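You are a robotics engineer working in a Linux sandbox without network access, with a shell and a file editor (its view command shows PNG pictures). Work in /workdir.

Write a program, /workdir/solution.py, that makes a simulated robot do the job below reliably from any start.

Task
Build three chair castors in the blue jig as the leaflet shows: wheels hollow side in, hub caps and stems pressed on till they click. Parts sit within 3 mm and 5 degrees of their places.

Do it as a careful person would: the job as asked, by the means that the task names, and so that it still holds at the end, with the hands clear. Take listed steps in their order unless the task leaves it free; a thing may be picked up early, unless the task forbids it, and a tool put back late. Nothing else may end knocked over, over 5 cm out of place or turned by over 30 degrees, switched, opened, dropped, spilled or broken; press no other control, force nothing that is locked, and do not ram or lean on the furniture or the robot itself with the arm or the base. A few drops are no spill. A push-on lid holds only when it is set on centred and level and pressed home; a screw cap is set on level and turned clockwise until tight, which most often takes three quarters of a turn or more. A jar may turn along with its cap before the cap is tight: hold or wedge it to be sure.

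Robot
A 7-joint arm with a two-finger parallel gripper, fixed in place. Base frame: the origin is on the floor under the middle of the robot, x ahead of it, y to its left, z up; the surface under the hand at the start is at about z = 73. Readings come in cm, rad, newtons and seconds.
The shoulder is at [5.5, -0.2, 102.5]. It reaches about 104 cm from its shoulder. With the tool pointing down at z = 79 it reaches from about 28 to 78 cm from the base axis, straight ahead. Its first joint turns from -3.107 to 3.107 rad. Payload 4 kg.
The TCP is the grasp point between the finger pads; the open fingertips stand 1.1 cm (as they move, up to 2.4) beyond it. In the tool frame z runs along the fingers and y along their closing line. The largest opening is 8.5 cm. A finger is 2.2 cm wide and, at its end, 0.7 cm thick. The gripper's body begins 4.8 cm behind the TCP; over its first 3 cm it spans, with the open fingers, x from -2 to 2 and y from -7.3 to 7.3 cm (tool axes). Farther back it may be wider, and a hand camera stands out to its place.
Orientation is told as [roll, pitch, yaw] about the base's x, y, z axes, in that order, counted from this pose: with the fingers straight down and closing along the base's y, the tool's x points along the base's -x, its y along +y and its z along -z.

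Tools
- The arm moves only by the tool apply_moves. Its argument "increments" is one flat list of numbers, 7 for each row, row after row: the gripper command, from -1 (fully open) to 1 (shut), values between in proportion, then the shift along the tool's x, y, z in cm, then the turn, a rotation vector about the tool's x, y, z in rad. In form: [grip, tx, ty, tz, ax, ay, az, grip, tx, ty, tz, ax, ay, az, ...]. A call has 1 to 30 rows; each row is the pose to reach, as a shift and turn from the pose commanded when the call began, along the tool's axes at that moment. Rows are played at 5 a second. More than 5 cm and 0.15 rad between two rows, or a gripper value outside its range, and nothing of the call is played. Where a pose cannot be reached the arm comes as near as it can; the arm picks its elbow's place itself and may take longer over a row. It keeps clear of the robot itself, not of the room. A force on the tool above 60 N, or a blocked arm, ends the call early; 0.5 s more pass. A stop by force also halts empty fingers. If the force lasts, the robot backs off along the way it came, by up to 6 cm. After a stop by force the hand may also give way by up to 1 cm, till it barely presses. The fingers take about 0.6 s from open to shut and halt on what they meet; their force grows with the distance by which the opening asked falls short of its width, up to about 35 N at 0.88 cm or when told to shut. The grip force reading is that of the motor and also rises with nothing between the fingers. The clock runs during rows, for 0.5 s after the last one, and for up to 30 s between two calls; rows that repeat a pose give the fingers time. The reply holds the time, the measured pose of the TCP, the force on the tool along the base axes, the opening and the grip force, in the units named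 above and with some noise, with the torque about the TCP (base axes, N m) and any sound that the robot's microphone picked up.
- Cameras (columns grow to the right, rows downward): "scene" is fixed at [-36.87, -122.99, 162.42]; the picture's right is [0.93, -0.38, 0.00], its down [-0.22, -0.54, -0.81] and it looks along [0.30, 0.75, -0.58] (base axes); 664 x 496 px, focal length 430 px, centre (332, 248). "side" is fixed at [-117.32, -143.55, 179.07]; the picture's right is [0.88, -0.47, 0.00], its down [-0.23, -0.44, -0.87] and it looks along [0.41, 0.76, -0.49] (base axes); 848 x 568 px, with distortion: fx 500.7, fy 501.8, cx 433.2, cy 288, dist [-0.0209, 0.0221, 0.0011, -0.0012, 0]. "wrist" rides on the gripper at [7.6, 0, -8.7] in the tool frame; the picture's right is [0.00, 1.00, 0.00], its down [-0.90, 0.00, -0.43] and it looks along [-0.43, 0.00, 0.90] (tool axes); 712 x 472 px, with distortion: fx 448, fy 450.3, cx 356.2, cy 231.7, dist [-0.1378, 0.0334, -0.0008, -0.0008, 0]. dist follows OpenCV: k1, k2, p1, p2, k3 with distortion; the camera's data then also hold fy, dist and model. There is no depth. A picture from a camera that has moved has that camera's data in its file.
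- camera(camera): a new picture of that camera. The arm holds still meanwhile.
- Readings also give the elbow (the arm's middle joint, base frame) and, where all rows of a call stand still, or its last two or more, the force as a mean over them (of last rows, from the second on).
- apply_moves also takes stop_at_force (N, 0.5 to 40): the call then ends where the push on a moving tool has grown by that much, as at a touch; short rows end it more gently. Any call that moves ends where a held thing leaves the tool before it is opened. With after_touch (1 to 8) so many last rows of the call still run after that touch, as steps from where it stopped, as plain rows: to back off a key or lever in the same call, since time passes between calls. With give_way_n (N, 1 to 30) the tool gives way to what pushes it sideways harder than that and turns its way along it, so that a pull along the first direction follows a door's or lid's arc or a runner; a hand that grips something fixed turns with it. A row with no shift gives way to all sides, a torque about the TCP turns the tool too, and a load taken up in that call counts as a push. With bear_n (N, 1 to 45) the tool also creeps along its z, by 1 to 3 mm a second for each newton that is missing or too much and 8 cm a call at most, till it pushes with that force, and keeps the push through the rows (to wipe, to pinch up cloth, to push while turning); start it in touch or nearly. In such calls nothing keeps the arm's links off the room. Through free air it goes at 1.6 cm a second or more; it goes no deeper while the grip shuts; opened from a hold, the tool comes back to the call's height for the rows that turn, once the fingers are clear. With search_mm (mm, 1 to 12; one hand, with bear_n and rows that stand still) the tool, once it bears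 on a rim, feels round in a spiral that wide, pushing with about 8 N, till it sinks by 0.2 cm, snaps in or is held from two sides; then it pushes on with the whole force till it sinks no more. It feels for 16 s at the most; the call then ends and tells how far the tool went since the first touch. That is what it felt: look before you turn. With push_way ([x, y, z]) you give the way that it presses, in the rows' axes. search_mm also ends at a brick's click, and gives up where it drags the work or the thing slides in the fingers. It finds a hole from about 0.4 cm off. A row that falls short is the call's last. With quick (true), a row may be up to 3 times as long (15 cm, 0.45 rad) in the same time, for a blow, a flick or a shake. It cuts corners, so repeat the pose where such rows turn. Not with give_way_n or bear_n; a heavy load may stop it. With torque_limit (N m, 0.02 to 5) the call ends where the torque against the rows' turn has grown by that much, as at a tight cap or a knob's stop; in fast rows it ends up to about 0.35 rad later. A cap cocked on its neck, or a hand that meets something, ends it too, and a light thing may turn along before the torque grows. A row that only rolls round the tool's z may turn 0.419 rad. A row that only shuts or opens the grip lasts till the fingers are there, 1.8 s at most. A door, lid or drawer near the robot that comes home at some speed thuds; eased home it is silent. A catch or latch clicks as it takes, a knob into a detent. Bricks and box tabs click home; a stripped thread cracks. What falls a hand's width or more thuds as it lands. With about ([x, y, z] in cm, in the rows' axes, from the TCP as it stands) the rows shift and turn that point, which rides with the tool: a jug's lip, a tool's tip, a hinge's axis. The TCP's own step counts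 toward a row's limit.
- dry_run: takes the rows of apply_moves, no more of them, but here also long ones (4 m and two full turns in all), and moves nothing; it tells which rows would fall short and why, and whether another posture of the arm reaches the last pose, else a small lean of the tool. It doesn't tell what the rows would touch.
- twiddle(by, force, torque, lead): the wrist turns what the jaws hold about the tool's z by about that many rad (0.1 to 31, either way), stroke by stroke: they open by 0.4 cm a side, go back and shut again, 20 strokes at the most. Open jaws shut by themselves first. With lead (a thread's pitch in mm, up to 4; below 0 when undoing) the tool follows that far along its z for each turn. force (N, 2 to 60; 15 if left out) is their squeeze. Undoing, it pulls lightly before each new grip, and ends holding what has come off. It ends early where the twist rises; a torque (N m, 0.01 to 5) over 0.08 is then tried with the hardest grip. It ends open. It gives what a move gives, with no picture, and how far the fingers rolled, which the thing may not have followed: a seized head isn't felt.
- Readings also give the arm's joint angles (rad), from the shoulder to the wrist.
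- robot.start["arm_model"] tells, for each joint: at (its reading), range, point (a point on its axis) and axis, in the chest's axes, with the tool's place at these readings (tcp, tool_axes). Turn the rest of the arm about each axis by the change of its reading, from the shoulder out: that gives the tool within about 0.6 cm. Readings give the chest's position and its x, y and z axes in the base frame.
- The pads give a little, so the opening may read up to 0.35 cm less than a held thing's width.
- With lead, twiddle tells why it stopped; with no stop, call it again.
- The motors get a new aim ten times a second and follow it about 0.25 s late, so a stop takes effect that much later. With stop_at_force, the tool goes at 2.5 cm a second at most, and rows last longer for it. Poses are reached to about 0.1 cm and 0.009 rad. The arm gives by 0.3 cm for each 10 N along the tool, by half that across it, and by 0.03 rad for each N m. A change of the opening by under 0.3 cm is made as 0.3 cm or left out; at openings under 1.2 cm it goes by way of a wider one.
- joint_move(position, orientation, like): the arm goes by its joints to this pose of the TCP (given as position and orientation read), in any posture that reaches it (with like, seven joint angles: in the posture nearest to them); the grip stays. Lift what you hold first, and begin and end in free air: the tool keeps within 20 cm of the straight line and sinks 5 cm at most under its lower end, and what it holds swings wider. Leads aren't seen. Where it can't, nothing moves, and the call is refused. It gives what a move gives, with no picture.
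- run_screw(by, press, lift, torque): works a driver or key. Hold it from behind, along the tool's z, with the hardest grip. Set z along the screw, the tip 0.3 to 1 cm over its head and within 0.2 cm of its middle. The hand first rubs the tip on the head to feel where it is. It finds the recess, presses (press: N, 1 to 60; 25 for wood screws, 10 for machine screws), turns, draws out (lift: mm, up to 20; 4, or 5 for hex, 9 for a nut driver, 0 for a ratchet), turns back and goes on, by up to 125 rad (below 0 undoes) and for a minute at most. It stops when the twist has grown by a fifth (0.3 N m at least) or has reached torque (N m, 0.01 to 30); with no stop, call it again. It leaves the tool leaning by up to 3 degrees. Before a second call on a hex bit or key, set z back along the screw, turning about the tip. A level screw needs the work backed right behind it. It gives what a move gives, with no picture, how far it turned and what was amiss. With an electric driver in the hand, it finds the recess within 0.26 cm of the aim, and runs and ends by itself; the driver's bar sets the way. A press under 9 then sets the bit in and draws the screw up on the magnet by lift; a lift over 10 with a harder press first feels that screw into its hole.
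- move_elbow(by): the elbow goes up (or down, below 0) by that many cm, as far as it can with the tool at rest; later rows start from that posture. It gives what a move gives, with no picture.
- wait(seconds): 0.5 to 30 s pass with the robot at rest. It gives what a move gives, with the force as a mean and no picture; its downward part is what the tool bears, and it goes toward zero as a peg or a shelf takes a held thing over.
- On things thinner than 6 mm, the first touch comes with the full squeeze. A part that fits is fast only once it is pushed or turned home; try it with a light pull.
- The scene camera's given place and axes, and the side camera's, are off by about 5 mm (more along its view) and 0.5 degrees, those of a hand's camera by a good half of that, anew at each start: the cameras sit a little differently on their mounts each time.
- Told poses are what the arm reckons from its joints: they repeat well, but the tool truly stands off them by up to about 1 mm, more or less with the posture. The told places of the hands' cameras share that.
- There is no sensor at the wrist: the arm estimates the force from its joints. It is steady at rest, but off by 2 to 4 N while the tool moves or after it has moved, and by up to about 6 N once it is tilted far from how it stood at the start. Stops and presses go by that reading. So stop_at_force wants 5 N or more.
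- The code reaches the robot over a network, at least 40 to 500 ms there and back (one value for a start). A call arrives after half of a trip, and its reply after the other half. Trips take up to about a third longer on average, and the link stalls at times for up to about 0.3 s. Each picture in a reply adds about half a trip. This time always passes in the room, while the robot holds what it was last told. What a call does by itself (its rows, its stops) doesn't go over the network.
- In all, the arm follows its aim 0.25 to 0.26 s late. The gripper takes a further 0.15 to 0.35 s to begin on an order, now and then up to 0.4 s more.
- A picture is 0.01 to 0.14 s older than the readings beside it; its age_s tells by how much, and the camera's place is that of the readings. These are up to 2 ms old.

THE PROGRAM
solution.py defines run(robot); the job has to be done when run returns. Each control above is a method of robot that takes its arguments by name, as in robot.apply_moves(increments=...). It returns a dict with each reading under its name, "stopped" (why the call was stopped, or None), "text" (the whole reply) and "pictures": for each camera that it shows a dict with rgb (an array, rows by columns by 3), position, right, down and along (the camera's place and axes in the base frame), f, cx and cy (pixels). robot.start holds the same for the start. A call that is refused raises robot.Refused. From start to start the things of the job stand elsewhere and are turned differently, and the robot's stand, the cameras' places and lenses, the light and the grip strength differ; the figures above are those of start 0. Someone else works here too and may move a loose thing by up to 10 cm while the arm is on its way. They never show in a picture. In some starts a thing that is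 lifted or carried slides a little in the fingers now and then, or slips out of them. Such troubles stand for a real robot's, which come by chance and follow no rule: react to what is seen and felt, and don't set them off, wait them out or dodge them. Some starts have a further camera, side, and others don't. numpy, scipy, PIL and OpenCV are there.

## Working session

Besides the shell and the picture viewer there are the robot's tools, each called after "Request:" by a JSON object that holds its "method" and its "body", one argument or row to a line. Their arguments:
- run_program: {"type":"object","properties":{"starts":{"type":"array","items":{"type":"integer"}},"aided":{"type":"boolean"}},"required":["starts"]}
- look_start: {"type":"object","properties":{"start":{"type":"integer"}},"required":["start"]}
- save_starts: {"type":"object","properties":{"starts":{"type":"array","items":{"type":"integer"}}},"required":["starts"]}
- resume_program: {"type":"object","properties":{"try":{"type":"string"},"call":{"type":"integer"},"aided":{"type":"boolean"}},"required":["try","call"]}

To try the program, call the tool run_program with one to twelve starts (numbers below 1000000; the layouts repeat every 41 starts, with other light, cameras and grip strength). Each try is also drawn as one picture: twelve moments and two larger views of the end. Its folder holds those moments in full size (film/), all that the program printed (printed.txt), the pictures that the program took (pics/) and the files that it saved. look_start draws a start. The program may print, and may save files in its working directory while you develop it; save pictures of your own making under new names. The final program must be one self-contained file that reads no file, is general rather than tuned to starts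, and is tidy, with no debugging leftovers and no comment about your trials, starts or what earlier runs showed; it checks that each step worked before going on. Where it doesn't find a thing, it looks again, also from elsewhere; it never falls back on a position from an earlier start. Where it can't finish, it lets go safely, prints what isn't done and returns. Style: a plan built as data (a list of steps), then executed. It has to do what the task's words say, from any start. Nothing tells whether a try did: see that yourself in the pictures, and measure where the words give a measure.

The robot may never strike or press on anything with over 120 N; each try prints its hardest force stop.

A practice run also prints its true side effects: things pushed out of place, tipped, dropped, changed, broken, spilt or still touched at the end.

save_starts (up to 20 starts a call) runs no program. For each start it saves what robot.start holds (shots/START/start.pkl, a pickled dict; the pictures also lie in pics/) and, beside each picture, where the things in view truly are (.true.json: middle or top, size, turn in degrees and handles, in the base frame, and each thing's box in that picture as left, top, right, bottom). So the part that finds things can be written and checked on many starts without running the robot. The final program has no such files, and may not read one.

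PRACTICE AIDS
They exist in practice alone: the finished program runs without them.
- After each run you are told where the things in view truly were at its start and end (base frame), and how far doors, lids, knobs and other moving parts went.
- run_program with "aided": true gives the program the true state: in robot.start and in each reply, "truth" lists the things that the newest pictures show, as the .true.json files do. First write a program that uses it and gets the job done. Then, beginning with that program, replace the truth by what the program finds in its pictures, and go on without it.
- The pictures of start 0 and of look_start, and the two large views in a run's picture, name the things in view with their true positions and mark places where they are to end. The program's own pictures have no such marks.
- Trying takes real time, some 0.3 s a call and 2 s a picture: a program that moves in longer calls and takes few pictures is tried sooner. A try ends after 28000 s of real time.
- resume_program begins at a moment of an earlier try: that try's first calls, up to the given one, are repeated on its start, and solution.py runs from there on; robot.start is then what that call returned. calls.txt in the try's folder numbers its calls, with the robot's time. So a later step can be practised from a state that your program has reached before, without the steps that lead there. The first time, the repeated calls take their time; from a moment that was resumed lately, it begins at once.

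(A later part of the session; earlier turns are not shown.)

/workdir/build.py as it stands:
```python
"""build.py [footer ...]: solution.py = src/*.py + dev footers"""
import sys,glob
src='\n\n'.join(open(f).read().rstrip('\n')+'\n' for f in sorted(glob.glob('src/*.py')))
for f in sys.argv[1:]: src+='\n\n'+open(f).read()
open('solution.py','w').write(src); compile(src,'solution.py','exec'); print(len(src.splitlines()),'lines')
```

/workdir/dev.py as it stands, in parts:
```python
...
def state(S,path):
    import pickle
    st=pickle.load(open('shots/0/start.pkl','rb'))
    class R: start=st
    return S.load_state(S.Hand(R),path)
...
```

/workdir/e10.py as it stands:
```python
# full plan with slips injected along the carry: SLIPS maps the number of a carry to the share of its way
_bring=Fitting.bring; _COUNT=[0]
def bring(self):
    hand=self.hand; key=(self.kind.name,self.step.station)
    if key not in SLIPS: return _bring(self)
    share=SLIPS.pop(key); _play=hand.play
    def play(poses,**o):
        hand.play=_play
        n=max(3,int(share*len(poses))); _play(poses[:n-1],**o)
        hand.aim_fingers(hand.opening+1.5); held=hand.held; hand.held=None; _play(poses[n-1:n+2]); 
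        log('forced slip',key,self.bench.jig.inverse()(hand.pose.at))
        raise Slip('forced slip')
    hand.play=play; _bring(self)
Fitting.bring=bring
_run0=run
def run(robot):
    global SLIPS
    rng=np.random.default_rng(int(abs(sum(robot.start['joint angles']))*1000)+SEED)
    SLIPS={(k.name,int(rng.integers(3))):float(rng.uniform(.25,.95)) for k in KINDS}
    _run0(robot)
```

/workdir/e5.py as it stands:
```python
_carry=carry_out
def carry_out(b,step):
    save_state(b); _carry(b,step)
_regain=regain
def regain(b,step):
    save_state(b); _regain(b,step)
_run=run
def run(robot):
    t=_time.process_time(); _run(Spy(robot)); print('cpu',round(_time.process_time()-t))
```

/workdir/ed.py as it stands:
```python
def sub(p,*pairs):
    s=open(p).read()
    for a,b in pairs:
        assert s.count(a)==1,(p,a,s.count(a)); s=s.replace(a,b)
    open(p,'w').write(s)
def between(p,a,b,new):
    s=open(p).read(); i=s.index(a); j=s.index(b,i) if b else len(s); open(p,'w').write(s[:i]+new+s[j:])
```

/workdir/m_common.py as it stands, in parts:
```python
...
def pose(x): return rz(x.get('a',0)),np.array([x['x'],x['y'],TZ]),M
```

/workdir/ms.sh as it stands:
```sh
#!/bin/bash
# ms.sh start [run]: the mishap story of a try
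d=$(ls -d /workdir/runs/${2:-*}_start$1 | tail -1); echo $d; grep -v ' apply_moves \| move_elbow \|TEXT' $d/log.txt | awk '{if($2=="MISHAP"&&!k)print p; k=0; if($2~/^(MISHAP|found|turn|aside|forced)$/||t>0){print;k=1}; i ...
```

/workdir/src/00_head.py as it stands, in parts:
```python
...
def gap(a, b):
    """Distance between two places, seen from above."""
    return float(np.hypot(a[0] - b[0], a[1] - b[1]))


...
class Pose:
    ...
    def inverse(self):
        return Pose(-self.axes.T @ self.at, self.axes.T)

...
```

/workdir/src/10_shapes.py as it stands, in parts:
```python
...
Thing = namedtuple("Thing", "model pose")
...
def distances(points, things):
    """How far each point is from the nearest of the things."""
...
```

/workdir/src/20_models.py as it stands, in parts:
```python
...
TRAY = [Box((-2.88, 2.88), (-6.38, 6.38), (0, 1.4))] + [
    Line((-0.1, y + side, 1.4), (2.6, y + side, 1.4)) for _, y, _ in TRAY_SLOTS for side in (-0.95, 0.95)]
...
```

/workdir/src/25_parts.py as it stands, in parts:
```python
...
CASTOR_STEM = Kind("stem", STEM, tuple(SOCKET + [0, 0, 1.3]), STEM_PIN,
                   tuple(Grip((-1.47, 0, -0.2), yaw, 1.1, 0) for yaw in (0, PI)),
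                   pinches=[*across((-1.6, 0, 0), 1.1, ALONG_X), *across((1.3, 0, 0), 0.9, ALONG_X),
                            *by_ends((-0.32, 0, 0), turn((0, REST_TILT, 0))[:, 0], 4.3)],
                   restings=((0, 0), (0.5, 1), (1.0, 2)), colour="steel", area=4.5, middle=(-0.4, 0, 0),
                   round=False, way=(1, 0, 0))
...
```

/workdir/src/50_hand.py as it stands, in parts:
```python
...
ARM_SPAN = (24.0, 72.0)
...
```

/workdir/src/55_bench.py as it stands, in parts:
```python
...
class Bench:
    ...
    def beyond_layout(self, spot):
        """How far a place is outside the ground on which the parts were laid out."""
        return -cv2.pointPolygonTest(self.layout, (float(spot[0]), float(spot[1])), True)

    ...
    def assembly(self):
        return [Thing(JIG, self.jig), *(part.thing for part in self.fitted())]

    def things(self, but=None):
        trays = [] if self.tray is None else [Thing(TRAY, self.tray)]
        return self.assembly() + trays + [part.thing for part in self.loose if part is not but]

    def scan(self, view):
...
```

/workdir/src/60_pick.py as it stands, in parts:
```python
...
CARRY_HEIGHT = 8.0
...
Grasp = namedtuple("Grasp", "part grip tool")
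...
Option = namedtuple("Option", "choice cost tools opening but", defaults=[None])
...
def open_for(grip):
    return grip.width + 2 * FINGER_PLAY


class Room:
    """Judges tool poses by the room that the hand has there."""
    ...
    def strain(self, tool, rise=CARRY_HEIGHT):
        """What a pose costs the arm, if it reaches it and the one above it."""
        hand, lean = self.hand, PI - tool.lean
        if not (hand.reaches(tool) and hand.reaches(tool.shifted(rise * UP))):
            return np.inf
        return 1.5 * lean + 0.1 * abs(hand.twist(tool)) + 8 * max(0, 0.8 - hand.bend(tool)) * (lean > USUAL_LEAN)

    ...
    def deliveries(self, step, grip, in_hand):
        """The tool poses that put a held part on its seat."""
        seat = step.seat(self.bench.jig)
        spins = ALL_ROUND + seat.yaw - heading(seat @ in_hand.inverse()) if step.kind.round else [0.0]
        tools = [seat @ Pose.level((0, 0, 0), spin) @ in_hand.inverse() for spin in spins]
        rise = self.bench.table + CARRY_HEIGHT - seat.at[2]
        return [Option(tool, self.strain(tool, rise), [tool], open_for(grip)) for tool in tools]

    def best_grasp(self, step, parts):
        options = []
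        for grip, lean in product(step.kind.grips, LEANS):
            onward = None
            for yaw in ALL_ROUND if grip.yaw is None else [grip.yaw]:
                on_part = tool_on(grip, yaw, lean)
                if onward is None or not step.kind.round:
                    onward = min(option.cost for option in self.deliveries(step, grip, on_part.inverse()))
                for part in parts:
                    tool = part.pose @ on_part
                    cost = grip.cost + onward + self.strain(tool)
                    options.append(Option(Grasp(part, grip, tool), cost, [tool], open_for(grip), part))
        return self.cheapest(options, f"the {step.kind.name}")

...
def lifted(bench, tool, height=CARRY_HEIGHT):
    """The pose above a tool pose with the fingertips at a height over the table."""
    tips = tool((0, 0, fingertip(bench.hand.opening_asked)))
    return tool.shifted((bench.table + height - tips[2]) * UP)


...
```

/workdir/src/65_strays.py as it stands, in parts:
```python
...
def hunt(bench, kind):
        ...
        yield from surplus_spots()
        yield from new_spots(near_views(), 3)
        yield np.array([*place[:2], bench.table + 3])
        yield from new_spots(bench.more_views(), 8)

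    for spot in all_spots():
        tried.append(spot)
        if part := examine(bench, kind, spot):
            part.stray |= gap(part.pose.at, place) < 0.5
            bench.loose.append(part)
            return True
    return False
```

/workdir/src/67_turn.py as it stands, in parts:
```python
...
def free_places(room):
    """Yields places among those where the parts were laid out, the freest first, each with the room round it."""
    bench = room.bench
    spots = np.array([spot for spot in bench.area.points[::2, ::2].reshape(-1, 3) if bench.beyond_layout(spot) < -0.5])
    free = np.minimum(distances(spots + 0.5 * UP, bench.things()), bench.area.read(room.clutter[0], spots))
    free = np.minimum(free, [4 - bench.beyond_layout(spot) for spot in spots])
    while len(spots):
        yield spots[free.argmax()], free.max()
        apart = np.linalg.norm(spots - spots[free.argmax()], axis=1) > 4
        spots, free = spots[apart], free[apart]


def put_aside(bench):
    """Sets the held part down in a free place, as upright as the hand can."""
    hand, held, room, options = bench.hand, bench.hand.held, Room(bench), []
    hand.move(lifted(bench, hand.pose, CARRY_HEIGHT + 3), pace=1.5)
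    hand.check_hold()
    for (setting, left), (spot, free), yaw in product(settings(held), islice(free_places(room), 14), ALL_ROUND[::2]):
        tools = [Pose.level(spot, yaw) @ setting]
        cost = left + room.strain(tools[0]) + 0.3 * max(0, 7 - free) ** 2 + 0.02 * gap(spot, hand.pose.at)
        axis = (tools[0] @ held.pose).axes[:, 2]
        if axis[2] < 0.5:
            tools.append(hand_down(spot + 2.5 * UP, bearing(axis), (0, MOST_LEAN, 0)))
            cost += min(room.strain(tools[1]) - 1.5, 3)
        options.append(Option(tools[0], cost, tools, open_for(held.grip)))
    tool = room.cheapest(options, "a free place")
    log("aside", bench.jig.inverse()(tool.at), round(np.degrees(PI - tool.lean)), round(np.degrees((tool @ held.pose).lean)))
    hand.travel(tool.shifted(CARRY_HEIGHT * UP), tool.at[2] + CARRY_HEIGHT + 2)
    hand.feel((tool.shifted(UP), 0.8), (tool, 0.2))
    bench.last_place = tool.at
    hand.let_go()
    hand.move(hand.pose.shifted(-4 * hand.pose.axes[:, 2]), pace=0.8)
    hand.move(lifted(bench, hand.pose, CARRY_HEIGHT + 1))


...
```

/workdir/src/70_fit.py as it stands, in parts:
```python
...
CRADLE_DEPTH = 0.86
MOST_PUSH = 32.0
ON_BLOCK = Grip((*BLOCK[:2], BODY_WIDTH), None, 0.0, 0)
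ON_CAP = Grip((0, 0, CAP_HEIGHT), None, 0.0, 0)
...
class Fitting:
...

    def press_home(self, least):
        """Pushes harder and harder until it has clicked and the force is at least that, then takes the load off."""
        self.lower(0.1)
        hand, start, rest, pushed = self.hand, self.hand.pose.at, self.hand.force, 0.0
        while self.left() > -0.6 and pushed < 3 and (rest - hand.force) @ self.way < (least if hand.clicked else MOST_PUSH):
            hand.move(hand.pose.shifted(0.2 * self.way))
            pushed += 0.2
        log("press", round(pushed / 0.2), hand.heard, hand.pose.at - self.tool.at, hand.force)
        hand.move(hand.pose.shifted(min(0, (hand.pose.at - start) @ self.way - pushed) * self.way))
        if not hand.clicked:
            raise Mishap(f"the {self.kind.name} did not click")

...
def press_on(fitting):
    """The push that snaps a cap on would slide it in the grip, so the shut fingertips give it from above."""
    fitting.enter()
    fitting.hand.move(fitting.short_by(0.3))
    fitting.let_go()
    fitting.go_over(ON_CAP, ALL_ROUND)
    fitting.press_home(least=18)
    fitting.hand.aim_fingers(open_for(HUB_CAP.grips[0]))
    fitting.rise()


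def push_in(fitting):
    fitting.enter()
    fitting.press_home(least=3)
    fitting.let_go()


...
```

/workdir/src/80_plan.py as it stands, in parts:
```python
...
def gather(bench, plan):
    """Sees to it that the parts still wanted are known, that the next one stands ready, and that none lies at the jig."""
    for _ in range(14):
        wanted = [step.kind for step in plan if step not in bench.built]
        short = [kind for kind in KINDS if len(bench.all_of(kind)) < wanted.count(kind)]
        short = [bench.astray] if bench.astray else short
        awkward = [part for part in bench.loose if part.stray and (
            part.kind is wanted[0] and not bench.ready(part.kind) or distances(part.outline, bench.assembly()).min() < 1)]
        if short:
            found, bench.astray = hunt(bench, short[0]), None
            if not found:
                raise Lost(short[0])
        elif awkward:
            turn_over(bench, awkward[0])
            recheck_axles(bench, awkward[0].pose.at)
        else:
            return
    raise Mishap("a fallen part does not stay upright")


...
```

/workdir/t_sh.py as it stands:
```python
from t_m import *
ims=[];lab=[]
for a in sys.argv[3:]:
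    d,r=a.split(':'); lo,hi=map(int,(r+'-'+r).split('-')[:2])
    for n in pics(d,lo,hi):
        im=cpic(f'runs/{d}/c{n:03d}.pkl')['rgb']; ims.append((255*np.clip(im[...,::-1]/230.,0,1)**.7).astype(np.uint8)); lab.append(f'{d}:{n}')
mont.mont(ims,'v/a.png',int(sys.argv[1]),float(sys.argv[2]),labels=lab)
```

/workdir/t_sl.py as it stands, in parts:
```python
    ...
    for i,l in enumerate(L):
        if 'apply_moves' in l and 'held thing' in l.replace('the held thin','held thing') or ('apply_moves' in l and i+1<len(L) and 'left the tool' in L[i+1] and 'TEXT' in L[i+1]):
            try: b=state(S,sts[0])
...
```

View /workdir/v/a.png

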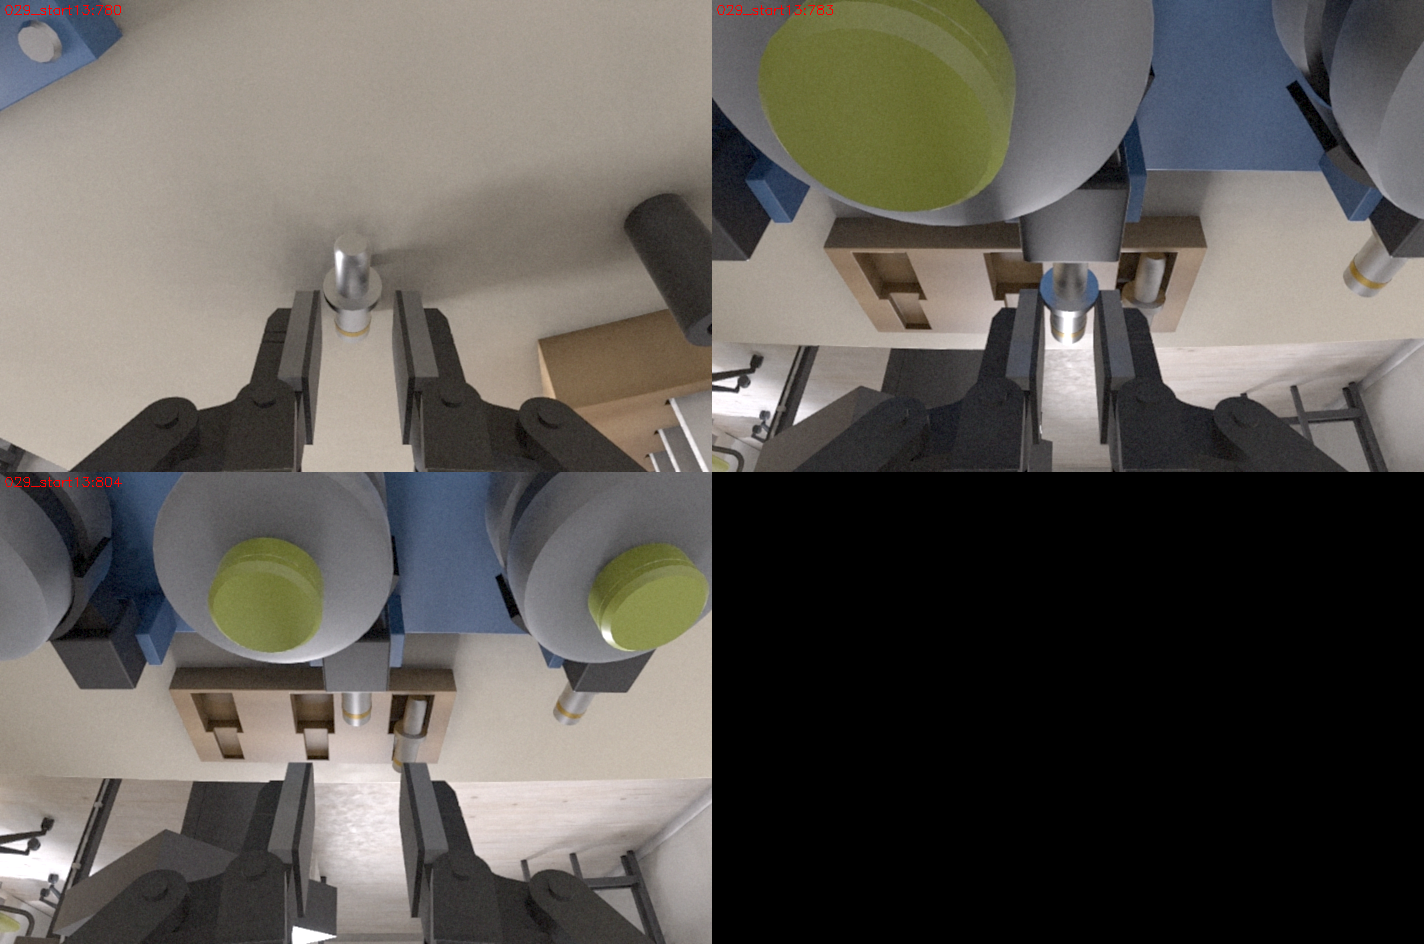

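```bash
cd /workdir; python - <<'E'
from ed import *
sub('src/60_pick.py',("""                    onward = min(option.cost for option in self.deliveries(step, grip, on_part.inverse()))
""","""                    onward = min(self.deliveries(step, grip, on_part.inverse()), key=lambda option: option.cost)
"""),("""                    cost = grip.cost + onward + self.strain(tool)
                    options.append(Option(Grasp(part, grip, tool), cost, [tool], open_for(grip), part))
""","""                    tools = [tool] if step.kind.round else [tool, *onward.tools]
                    cost = grip.cost + onward.cost + self.strain(tool)
                    options.append(Option(Grasp(part, grip, tool), cost, tools, open_for(grip), part))
"""))
sub('src/67_turn.py',("""    spots = np.array([spot for spot in bench.area.points[::2, ::2].reshape(-1, 3) if bench.beyond_layout(spot) < -0.5])
""","""    spots = np.array([spot for spot in bench.area.points[::2, ::2].reshape(-1, 3)
                      if bench.beyond_layout(spot) < -0.5 and gap(spot, bench.hand.shoulder) < ARM_SPAN[1] - 4])
"""))
sub('src/70_fit.py',("MOST_PUSH = 32.0\n",""),("def press_home(self, least):","def press_home(self, least, most):"),
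("until it has clicked and the force is at least that, then takes the load off.","until it has clicked and the least force is reached, then takes the load off."),
("(least if hand.clicked else MOST_PUSH)","(least if hand.clicked else most)"),("press_home(least=18)","press_home(least=18, most=32)"),("press_home(least=3)","press_home(least=3, most=18)"))
sub('src/55_bench.py',("""    def things(self, but=None):
        trays = [] if self.tray is None else [Thing(TRAY, self.tray)]
        return self.assembly() + trays + [part.thing for part in self.loose if part is not but]
""","""    def fixtures(self):
        return self.assembly() + ([] if self.tray is None else [Thing(TRAY, self.tray)])

    def things(self, but=None):
        return self.fixtures() + [part.thing for part in self.loose if part is not but]
"""))
sub('src/80_plan.py',("distances(part.outline, bench.assembly()).min() < 1","distances(part.outline, bench.fixtures()).min() < 1"))
sub('src/65_strays.py',("            part.stray |= gap(part.pose.at, place) < 0.5\n","            part.stray |= gap(part.pose.at, place) < 0.5 and kind is not CASTOR_STEM\n"))
E
grep -h ' press ' runs/02[3458]*/log.txt | grep -v TEXT | python -c "
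import sys,re,numpy as np
S=[]
for l in sys.stdin:
    v=re.findall(r'\[([^]]*)\]',l); f=np.array(v[-1].split(),float)
    if abs(f[2])<8: S.append((np.hypot(*f[:2]),int(l.split()[2])))
S=np.array(S); print(len(S),np.percentile(S,[0,50,90,99,100],axis=0))"
cat > t_fp.py <<'E'
from t_m import *
from itertools import islice
for d in sorted(x[5:] for x in glob.glob('runs/024_*'))[:12]:
    sts=sorted(glob.glob(f'runs/{d}/state*.pkl')); b=state(S,sts[1]); r=S.Room(b)
    print(d,round(S.gap(b.jig.at,b.hand.shoulder)),[(b.jig.inverse()(s)[:2].round().tolist(),round(f,1)) for s,f in islice(S.free_places(r),3)])
E
timeout 300 python t_fp.py | sed 's/np.float..//g'
```

```text
99 [[0.36055513 0.        ]
 [5.36003731 3.        ]
 [7.67761236 3.        ]
 [9.26949981 4.02      ]
 [9.46414286 5.        ]]
024_start41 48 [([14.0, -13.0], (7.9)), ([11.0, -16.0], (6.5)), ([-12.0, -14.0], (6.1))]
024_start43 62 [([-12.0, -13.0], (5.8)), ([8.0, 3.0], (4.2)), ([-14.0, -25.0], (4.2))]
024_start45 56 [([-11.0, -21.0], (7.6)), ([-7.0, -23.0], (7.1)), ([9.0, -7.0], (5.6))]
024_start48 56 [([-8.0, -23.0], (6.8)), ([7.0, 18.0], (6.5)), ([-12.0, -22.0], (5.6))]
024_start52 50 [([13.0, -8.0], (6.5)), ([-10.0, -17.0], (5.4)), ([11.0, -12.0], (5.4))]
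024_start53 61 [([-9.0, -24.0], (7.2)), ([-6.0, -26.0], (7.0)), ([-9.0, -20.0], (5.1))]
024_start54 58 [([-11.0, 11.0], (4.8)), ([7.0, 20.0], (4.2)), ([-4.0, -18.0], (4.1))]
024_start55 53 [([12.0, 1.0], (6.0)), ([-2.0, -21.0], (6.0)), ([-7.0, -20.0], (4.5))]
024_start56 45 [([-1.0, -22.0], (7.7)), ([-5.0, -23.0], (6.7)), ([3.0, -21.0], (5.9))]
024_start57 56 [([-5.0, -23.0], (8.0)), ([-9.0, -21.0], (7.6)), ([-12.0, -18.0], (5.7))]
024_start59 48 [([-10.0, -18.0], (5.8)), ([11.0, 19.0], (5.4)), ([-10.0, -23.0], (5.3))]
024_start60 49 [([-2.0, 25.0], (6.0)), ([9.0, -14.0], (5.7)), ([9.0, 8.0], (5.2))]
```

```bash
cd /workdir; rm -rf runs/00[1-9]_* runs/01[0-3]_*; df -h . | tail -1; echo "SEED=0" > d1.py; python build.py devhead.py d1.py e10.py e5.py
```

```text
/dev/vda        252G   11G   71G  13% /
2134 lines
```

Request:
{"method": "run_program", "body": {
  "starts": [9,10,49,50,58,46]
}}

```text
start 9: the program ran to its end; ended at 1600 s after 696 calls; force stops 2, the hardest at 68 N; side effects: none; picture: runs/031_start9/film.png
truly, at the start (base frame, cm): 
truly, at the end (base frame, cm): axle pin middle [20.9, -47.7, 76.7], turned 10.0 degrees; castor wheel middle [32.9, -35.7, 75.1], turned -106.0 degrees; castor wheel middle [26.9, -41.7, 78.0], turned -99.0 degrees; castor body middle [19.7, -47.0, 76.6], turned -135.0 degrees; axle pin middle [26.9, -41.7, 76.7], turned -146.0 degrees; castor wheel middle [20.9, -47.7, 75.1], turned -136.0 degrees; castor wheel middle [33.0, -35.7, 78.0], turned -42.0 degrees; castor body middle [25.7, -41.0, 76.6], turned -134.0 degrees; axle pin middle [32.9, -35.7, 76.7], turned -121.0 degrees; castor wheel middle [26.9, -41.7, 75.1], turned -164.0 degrees; castor wheel middle [20.9,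 -47.7, 78.0], turned -146.0 degrees; castor body middle [31.7, -34.9, 76.6], turned -135.0 degrees; hub cap middle [26.9, -41.7, 79.5], turned 90.0 degrees; castor stem middle [15.6, -45.1, 76.6], turned -135.0 degrees; hub cap middle [20.9, -47.7, 79.5], turned 68.0 degrees; castor stem middle [21.6, -39.2, 76.6], turned 46.0 degrees
At the axle of castor 3: forced slip.
At the lower wheel of castor 3: forced slip.
At the body of castor 3: forced slip.
At the upper wheel of castor 1: forced slip.
At the hub cap of castor 2: forced slip.
At the stem of castor 2: forced slip.
At the stem of castor 2: the stem slipped out.
At the stem of castor 2: the hand did not get there (stopped in row 3: the force on the tool passed its limit at 63 N (the readings are from after the stop); the commanded pose is now the measured one).
All three castors are built.
cpu 291

start 10: the program ran to its end; ended at 1552 s after 744 calls; force stops 0; side effects: none; picture: runs/031_start10/film.png
truly, at the start (base frame, cm): 
truly, at the end (base frame, cm): axle pin middle [53.5, -17.0, 76.7], turned 153.0 degrees; castor wheel middle [53.5, -17.0, 75.1], turned 32.0 degrees; castor wheel middle [53.6, -17.0, 78.0], turned -81.0 degrees; castor body middle [52.1, -34.3, 76.6], turned -90.0 degrees; axle pin middle [53.5, -34.0, 76.7], turned -47.0 degrees; castor wheel middle [53.5, -34.0, 75.1], turned 148.0 degrees; castor wheel middle [53.5, -34.0, 78.0], turned -75.0 degrees; castor body middle [52.1, -17.3, 76.6], turned -90.0 degrees; axle pin middle [53.6, -25.5, 76.7], turned -169.0 degrees; castor wheel middle [53.5, -25.5, 75.1], turned 76.0 degrees; castor wheel middle [53.5, -25.4, 78.0], turned -59.0 degrees; castor body middle [52.1, -25.8, 76.6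], turned -90.0 degrees; hub cap middle [53.5, -25.5, 79.5], turned 80.0 degrees; castor stem middle [47.9, -18.9, 76.6], turned -90.0 degrees; hub cap middle [53.5, -34.0, 79.5], turned -43.0 degrees; castor stem middle [47.9, -35.9, 76.6], turned -90.0 degrees
At the axle of castor 3: forced slip.
At the axle of castor 3: the axle slipped out.
At the lower wheel of castor 2: forced slip.
At the lower wheel of castor 3: the lower wheel slipped out.
At the body of castor 1: forced slip.
At the body of castor 2: the body slipped out.
At the upper wheel of castor 2: forced slip.
At the hub cap of castor 3: forced slip.
At the stem of castor 3: forced slip.
All three castors are built.
cpu 155

start 49: the program ran to its end; ended at 1466 s after 679 calls; force stops 0; side effects: none; picture: runs/031_start49/film.png
truly, at the start (base frame, cm): 
truly, at the end (base frame, cm): castor wheel middle [48.6, -7.0, 75.1], turned -139.0 degrees; castor wheel middle [48.6, -7.0, 78.0], turned -70.0 degrees; castor body middle [47.1, -15.8, 76.6], turned -90.0 degrees; axle pin middle [48.6, -24.0, 76.7], turned 102.0 degrees; castor wheel middle [48.6, -24.0, 75.1], turned -129.0 degrees; castor wheel middle [48.5, -15.5, 78.0], turned -87.0 degrees; castor body middle [47.1, -7.3, 76.6], turned -89.0 degrees; axle pin middle [48.6, -7.0, 76.7], turned 79.0 degrees; castor wheel middle [48.6, -15.5, 75.1], turned -151.0 degrees; castor wheel middle [48.6, -24.0, 78.0], turned -62.0 degrees; castor body middle [47.1, -24.3, 76.6], turned -90.0 degrees; hub cap middle [48.5, -15.5, 79.5], turned 124.0 degrees; castor stem middle [42.9, -25.9, 76.6], turned -90.0 degrees; hub cap middle [48.6, -24.0, 79.5], turned 42.0 degrees; castor stem middle [42.9, -17.4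, 76.6], turned -90.0 degrees; hub cap middle [48.6, -7.0, 79.5], turned -172.0 degrees
At the axle of castor 2: forced slip.
At the lower wheel of castor 2: the lower wheel is no longer between the fingers.
At the lower wheel of castor 2: forced slip.
At the body of castor 3: forced slip.
At the upper wheel of castor 2: forced slip.
At the hub cap of castor 3: forced slip.
At the stem of castor 2: forced slip.
All three castors are built.
cpu 164

start 50: the program ran to its end; ended at 1882 s after 805 calls; force stops 0; side effects: none; picture: runs/031_start50/film.png
truly, at the start (base frame, cm): 
truly, at the end (base frame, cm): axle pin middle [20.9, -47.8, 76.7], turned 11.0 degrees; castor wheel middle [32.9, -35.7, 75.1], turned 88.0 degrees; castor wheel middle [33.0, -35.7, 78.0], turned -114.0 degrees; castor body middle [19.7, -47.0, 76.6], turned -135.0 degrees; axle pin middle [32.9, -35.7, 76.7], turned 161.0 degrees; castor wheel middle [20.9, -47.8, 75.1], turned 145.0 degrees; castor wheel middle [27.0, -41.7, 78.0], turned -116.0 degrees; castor body middle [25.7, -40.9, 76.6], turned -135.0 degrees; axle pin middle [26.9, -41.7, 76.7], turned -72.0 degrees; castor wheel middle [26.9, -41.7, 75.1], turned -167.0 degrees; castor wheel middle [20.9, -47.7, 78.0], turned -173.0 degrees; castor body middle [31.7, -34.9, 76.6], turned -135.0 degrees; hub cap middle [26.9, -41.7, 79.5], turned -75.0 degrees; castor stem middle [15.6, -45.2, 76.6], turned -135.0 degrees; hub cap middle [20.9, -47.8, 79.5], turned 69.0 degrees; castor stem middle [21.6, -39.1, 76.6], turned 45.0 degrees
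At the axle of castor 2: forced slip.
At the lower wheel of castor 1: forced slip.
At the body of castor 1: forced slip.
At the body of castor 3: the body slipped out.
At the upper wheel of castor 1: forced slip.
At the hub cap of castor 2: forced slip.
At the stem of castor 2: forced slip.
All three castors are built.
cpu 314

start 58: the program ran to its end; ended at 1363 s after 597 calls; force stops 0; side effects: none; picture: runs/031_start58/film.png
truly, at the start (base frame, cm): 
truly, at the end (base frame, cm): axle pin middle [48.5, -17.0, 76.7], turned 93.0 degrees; castor wheel middle [48.5, -17.0, 75.1], turned -136.0 degrees; castor wheel middle [48.6, -25.5, 78.0], turned -70.0 degrees; castor body middle [47.1, -25.8, 76.6], turned -90.0 degrees; axle pin middle [48.6, -34.0, 76.7], turned -79.0 degrees; castor wheel middle [48.6, -34.0, 75.1], turned -70.0 degrees; castor wheel middle [48.5, -16.9, 78.0], turned -9.0 degrees; castor body middle [47.1, -34.3, 76.6], turned -90.0 degrees; axle pin middle [48.6, -25.5, 76.7], turned -125.0 degrees; castor wheel middle [48.6, -25.5, 75.1], turned -70.0 degrees; castor wheel middle [48.6, -34.0, 78.0], turned -76.0 degrees; castor body middle [47.1, -17.3, 76.6], turned -90.0 degrees; hub cap middle [48.5, -17.0, 79.5], turned -114.0 degrees; castor stem middle [42.9, -35.9, 76.6], turned -90.0 degrees; hub cap middle [48.6, -25.5, 79.5], turned 3.0 degrees; castor stem middle [42.9, -27.5, 76.6], turned -90.0 degrees
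At the axle of castor 2: forced slip.
At the lower wheel of castor 1: forced slip.
At the body of castor 1: forced slip.
At the upper wheel of castor 3: forced slip.
At the hub cap of castor 2: forced slip.
At the stem of castor 3: forced slip.
All three castors are built.
cpu 142

start 46: the program ran to its end; ended at 1933 s after 715 calls; force stops 0; side effects: none; picture: runs/031_start46/film.png
truly, at the start (base frame, cm): 
truly, at the end (base frame, cm): axle pin middle [26.9, -55.9, 76.7], turned -80.0 degrees; castor wheel middle [20.9, -61.9, 75.1], turned 37.0 degrees; castor wheel middle [20.9, -61.9, 78.0], turned -23.0 degrees; castor body middle [19.7, -61.1, 76.6], turned -135.0 degrees; axle pin middle [20.9, -61.9, 76.7], turned -127.0 degrees; castor wheel middle [32.9, -49.9, 75.1], turned -169.0 degrees; castor wheel middle [26.9, -55.9, 78.0], turned -120.0 degrees; castor body middle [25.7, -55.1, 76.6], turned -135.0 degrees; axle pin middle [32.9, -49.9, 76.7], turned -154.0 degrees; castor wheel middle [26.9, -55.9, 75.1], turned -174.0 degrees; castor wheel middle [33.0, -49.9, 78.0], turned -136.0 degrees; castor body middle [31.7, -49.1, 76.6], turned -135.0 degrees; hub cap middle [20.9, -61.9, 79.5], turned 37.0 degrees; castor stem middle [15.6, -59.3, 76.6], turned -135.0 degrees; hub cap middle [26.9, -55.9, 79.5], turned -117.0 degrees; castor stem middle [21.6, -53.2, 76.6], turned -135.0 degrees
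At the axle of castor 2: forced slip.
At the lower wheel of castor 2: forced slip.
At the body of castor 3: forced slip.
At the upper wheel of castor 1: forced slip.
At the hub cap of castor 2: forced slip.
At the stem of castor 3: forced slip.
All three castors are built.
cpu 271
```

```bash
cd /workdir; n=$(grep -n 'MISHAP the stem slipped' runs/031_start9/log.txt | cut -d: -f1); sed -n "$((n-10)),$((n+75))p" runs/031_start9/log.txt | grep -v TEXT | sed -E 's/apply_moves //; s/ g=[0-9.]+//; s/array//g; s/ +/ /g' | cut -c1-175 | awk 'NR<14 || /passed|MISHAP|found|turn|aside|down|shut|cheapest|force on/ {print p; print; p=""; next} {p=$0}' | grep . | head -70
```

```text
#611 t=1381.8 {} p=[20.2, -38.14, 85.04] o=[-0.004, -0.002, 2.424] f=[2.0, 2.7, 0.4] w=5.33 q=[-1.0, 0.5, 0.3, 1.9, -0.2, 0.7, 0.7] 
#612 t=1382.8 {} p=[20.19, -38.26, 84.98] o=[0.007, 0.0, 2.323] f=[0.8, 2.6, -0.5] w=5.33 q=[-1.0, 0.5, 0.3, 1.9, -0.2, 0.7, 0.6] 
#613 t=1388.0 {'stop_at_force': 7.0} p=[20.17, -38.37, 75.49] o=[0.0, 0.0, 2.316] f=[2.8, 1.3, 0.1] w=5.33 q=[-1.1, 0.7, 0.2, 2.0, -0.3, 0.5, 0.7] 
#614 t=1388.8 {'stop_at_force': 7.0} p=[20.24, -38.28, 75.27] o=[0.0, 0.0, 2.316] f=[1.7, 1.5, 0.0] w=5.33 q=[-1.1, 0.7, 0.2, 2.0, -0.3, 0.5, 0.7] 
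#615 down [-0.026 0.029 0.003] 0.72 0.28 [0.012 0.051 0.022]
#616 t=1390.8 {} p=[20.19, -38.28, 75.31] o=[0.004, 0.002, 2.326] f=[1.0, 2.2, -0.2] w=3.95 q=[-1.1, 0.7, 0.2, 2.0, -0.3, 0.5, 0.7] 
#616 shut 3.95 [-0.006 0.047 0.019]
#617 t=1391.8 {} p=[20.26, -38.29, 78.68] o=[0.002, -0.002, 2.318] f=[2.2, 1.6, -0.2] w=1.27 q=[-1.0, 0.6, 0.2, 2.0, -0.3, 0.6, 0.7] stopped in row 3: the held thing left the 
#617 MISHAP the stem slipped out
#618 t=1394.2 {} p=[20.24, -38.27, 87.07] o=[0.002, -0.002, 2.318] f=[0.2, 0.4, -1.6] w=0.0 q=[-1.0, 0.5, 0.3, 1.9, -0.2, 0.8, 0.6] 
#619 t=1399.3 {} p=[20.26, -30.16, 91.14] o=[-0.002, -0.002, -1.686] f=[1.1, 2.0, -1.4] w=8.53 q=[-1.3, 0.3, -0.2, 2.1, 0.1, 0.8, 2.5] 
#620 t=1400.3 {} p=[20.25, -29.7, 91.21] o=[0.007, 0.002, -1.569] f=[0.5, 1.0, 0.2] w=8.53 q=[-1.3, 0.2, -0.2, 2.1, 0.1, 0.8, 2.6] 
#622 t=1405.5 {} p=[27.75, -42.62, 91.15] o=[0.0, -0.001, 2.616] f=[0.4, 0.1, -0.7] w=8.53 q=[-0.9, 0.5, 0.3, 1.6, -0.2, 1.0, 0.7] 
#633 examine stem [-7.416 -1.715 -0.437] 0
#633 found stem (([-7.396, -1.713, -0.413]), 7, np.float64(-0.01), 0.82)
#633 cheapest the fallen stem 6.16
#633 turn 4.323909236273086 0 -0.0
#638 t=1475.6 {'stop_at_force': 7.0} p=[20.64, -37.82, 75.31] o=[0.0, 0.002, 2.469] f=[0.1, 1.3, 1.0] w=5.33 q=[-1.1, 0.7, 0.2, 2.0, -0.3, 0.5, 0.8] 
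#639 down [0.005 0.041 0.016] 0.81 0.31 [-0.051 0.014 0.076]
#640 t=1477.1 {} p=[20.38, -37.77, 75.33] o=[0.005, -0.002, 2.484] f=[-6.8, 2.1, 2.4] w=3.25 q=[-1.1, 0.7, 0.2, 2.0, -0.3, 0.5, 0.8] 
#640 shut 3.25 [ 0.019 -0.054 0.06 ]
#641 t=1478.4 {} p=[20.4, -37.74, 75.58] o=[0.023, 0.0, 2.491] f=[-0.5, 0.8, -1.3] w=3.2 q=[-1.1, 0.7, 0.2, 2.0, -0.3, 0.4, 0.8] stopped in row 4: the force on the tool passe 
#641 cheapest a free place 0.58
#641 aside [11.114 4.353 1.285] 7 0
#642 t=1479.7 {} p=[20.28, -37.52, 76.86] o=[0.033, -0.012, 2.491] f=[0.3, 4.2, -0.6] w=1.6 q=[-1.0, 0.7, 0.2, 2.0, -0.2, 0.5, 0.8] stopped in row 3: the force on the tool pas
#642 MISHAP the hand did not get there (stopped in row 3: the force on the tool passed its limit at 63 N (the readings are from after the stop); the commanded pose is now the 
#644 t=1483.3 {} p=[20.34, -37.59, 86.43] o=[0.038, -0.004, 2.492] f=[1.9, 2.0, -2.0] w=1.6 q=[-1.0, 0.5, 0.3, 2.0, -0.1, 0.7, 0.7] {'stops so far': '2, the hardest at 68 N'}
#644 cheapest a free place 0.59
#644 aside [10.997 4.566 1.285] 7 0
#664 examine stem [10.651 4.313 -0.456] 0
#664 found stem (([10.653, 4.311, -0.406]), 7, np.float64(0.0), 0.71)
#664 cheapest the stem 1.09
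```

```bash
cd /workdir; grep -A1 -E '^#64[12] apply' runs/031_start9/log.txt | grep TEXT | cut -c1-400; ./ms.sh 9 031 | tail -12; python t_sh.py 3 .72 031_start9:624-639
```

```text
   TEXT stops so far: 1, the hardest at 68 N | stopped in row 4: the force on the tool passed its limit at 68 N (the readings are from after the stop); the commanded pose is now the measured one
   TEXT stops so far: 2, the hardest at 68 N | stopped in row 3: the force on the tool passed its limit at 63 N (the readings are from after the stop); the commanded pose is now the measured one
#609 turn 4.323909236273086 0 .0
#615 down [-.026 .029 .003] .72 .28 [.012 .051 .022]
#616 shut 3.95 [-.006 .047 .019]
#617 MISHAP the stem slipped out
#633 found stem (([-7.396, -1.713, -.413]), 7, (-.01), .82)
#633 turn 4.323909236273086 0 -.0
#639 down [.005 .041 .016] .81 .31 [-.051 .014 .076]
#640 shut 3.25 [ .019 -.054 .06 ]
#641 aside [11.114 4.353 1.285] 7 0
#642 MISHAP the hand did not get there (stopped in row 3: the force on the tool passed its limit at 63 N (the readings are from after the stop); the c
#644 aside [10.997 4.566 1.285] 7 0
#664 found stem (([10.653, 4.311, -.406]), 7, (.0), .71)
```

View /workdir/v/a.png

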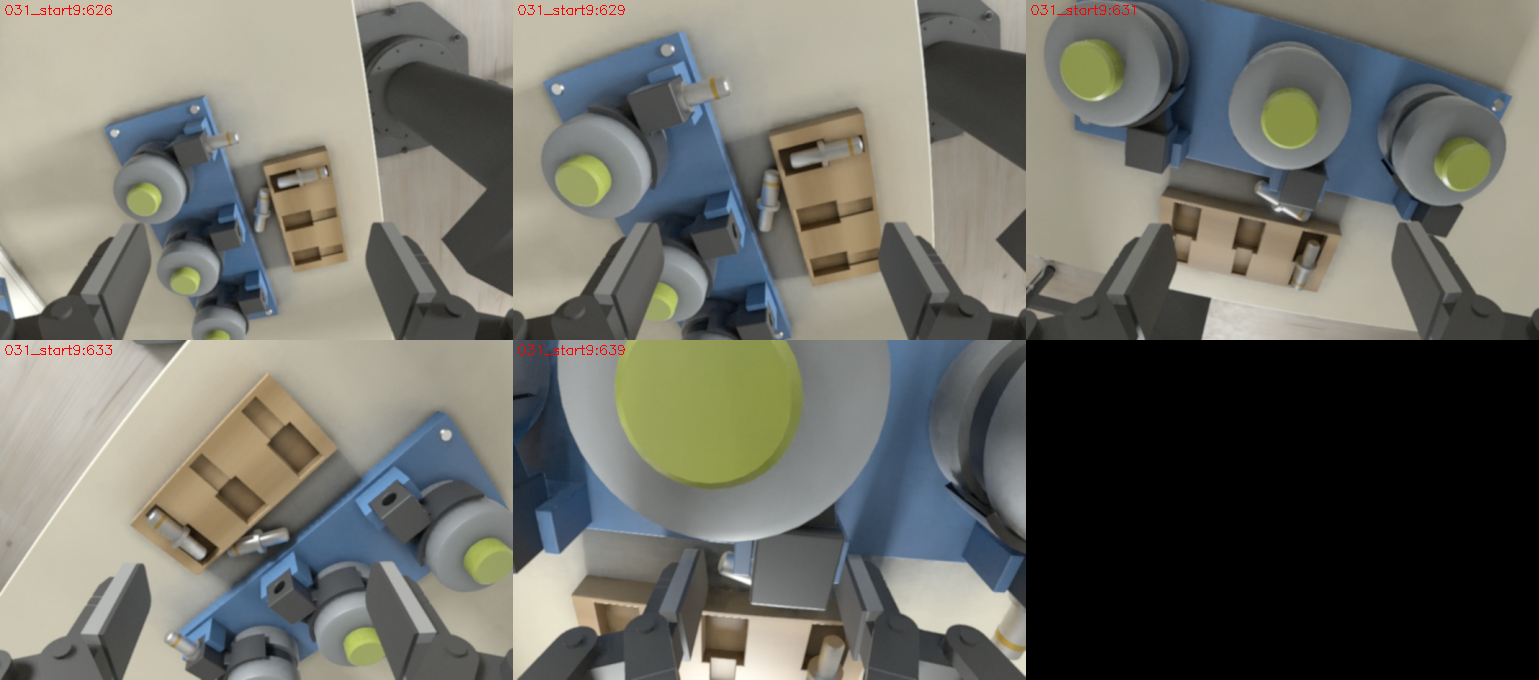

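```bash
cd /workdir; python - <<'E'
from ed import *
sub('src/67_turn.py',("lifted(bench, hand.pose, CARRY_HEIGHT + 3), pace=1.5)","lifted(bench, hand.pose, CARRY_HEIGHT + 3), pace=0.6)"))
E
cat runs/0{14,17,2[3-5],31}*/log.txt | grep MISHAP | awk '{$1="";print}' | cut -c1-70 | sort | uniq -c; echo "SEED=7" > d1.py; python build.py devhead.py d1.py e10.py e5.py
```

```text
     36  MISHAP forced slip
      3  MISHAP no part stayed where it was seen
      1  MISHAP the axle is not where it was seen
      4  MISHAP the axle slipped out
      6  MISHAP the body is no longer between the fingers
      5  MISHAP the body slipped out
      2  MISHAP the fingers did not close on the stem
      1  MISHAP the fingers met something on the way down
      9  MISHAP the hand did not get there (None)
      1  MISHAP the hand did not get there (stopped in row 15: the held thing 
      1  MISHAP the hand did not get there (stopped in row 17: the held thing 
      1  MISHAP the hand did not get there (stopped in row 3: the force on the
      1  MISHAP the hand did not get there (stopped in row 6: the held thing l
      1  MISHAP the hand did not get there (stopped in row 8: the held thing l
      4  MISHAP the hub cap did not click
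      1  MISHAP the hub cap does not go on
      3  MISHAP the hub cap slipped out
      4  MISHAP the lower wheel is no longer between the fingers
      4  MISHAP the lower wheel is not where it was seen
      2  MISHAP the lower wheel slipped out
      2  MISHAP the part does not go on
      2  MISHAP the part is no longer between the fingers
      1  MISHAP the stem does not go on
      2  MISHAP the stem is not where it was seen
      1  MISHAP the stem slipped out
      2  MISHAP the upper wheel is no longer between the fingers
      3  MISHAP the upper wheel is not where it was seen
      3  MISHAP the upper wheel slipped out
2134 lines
```

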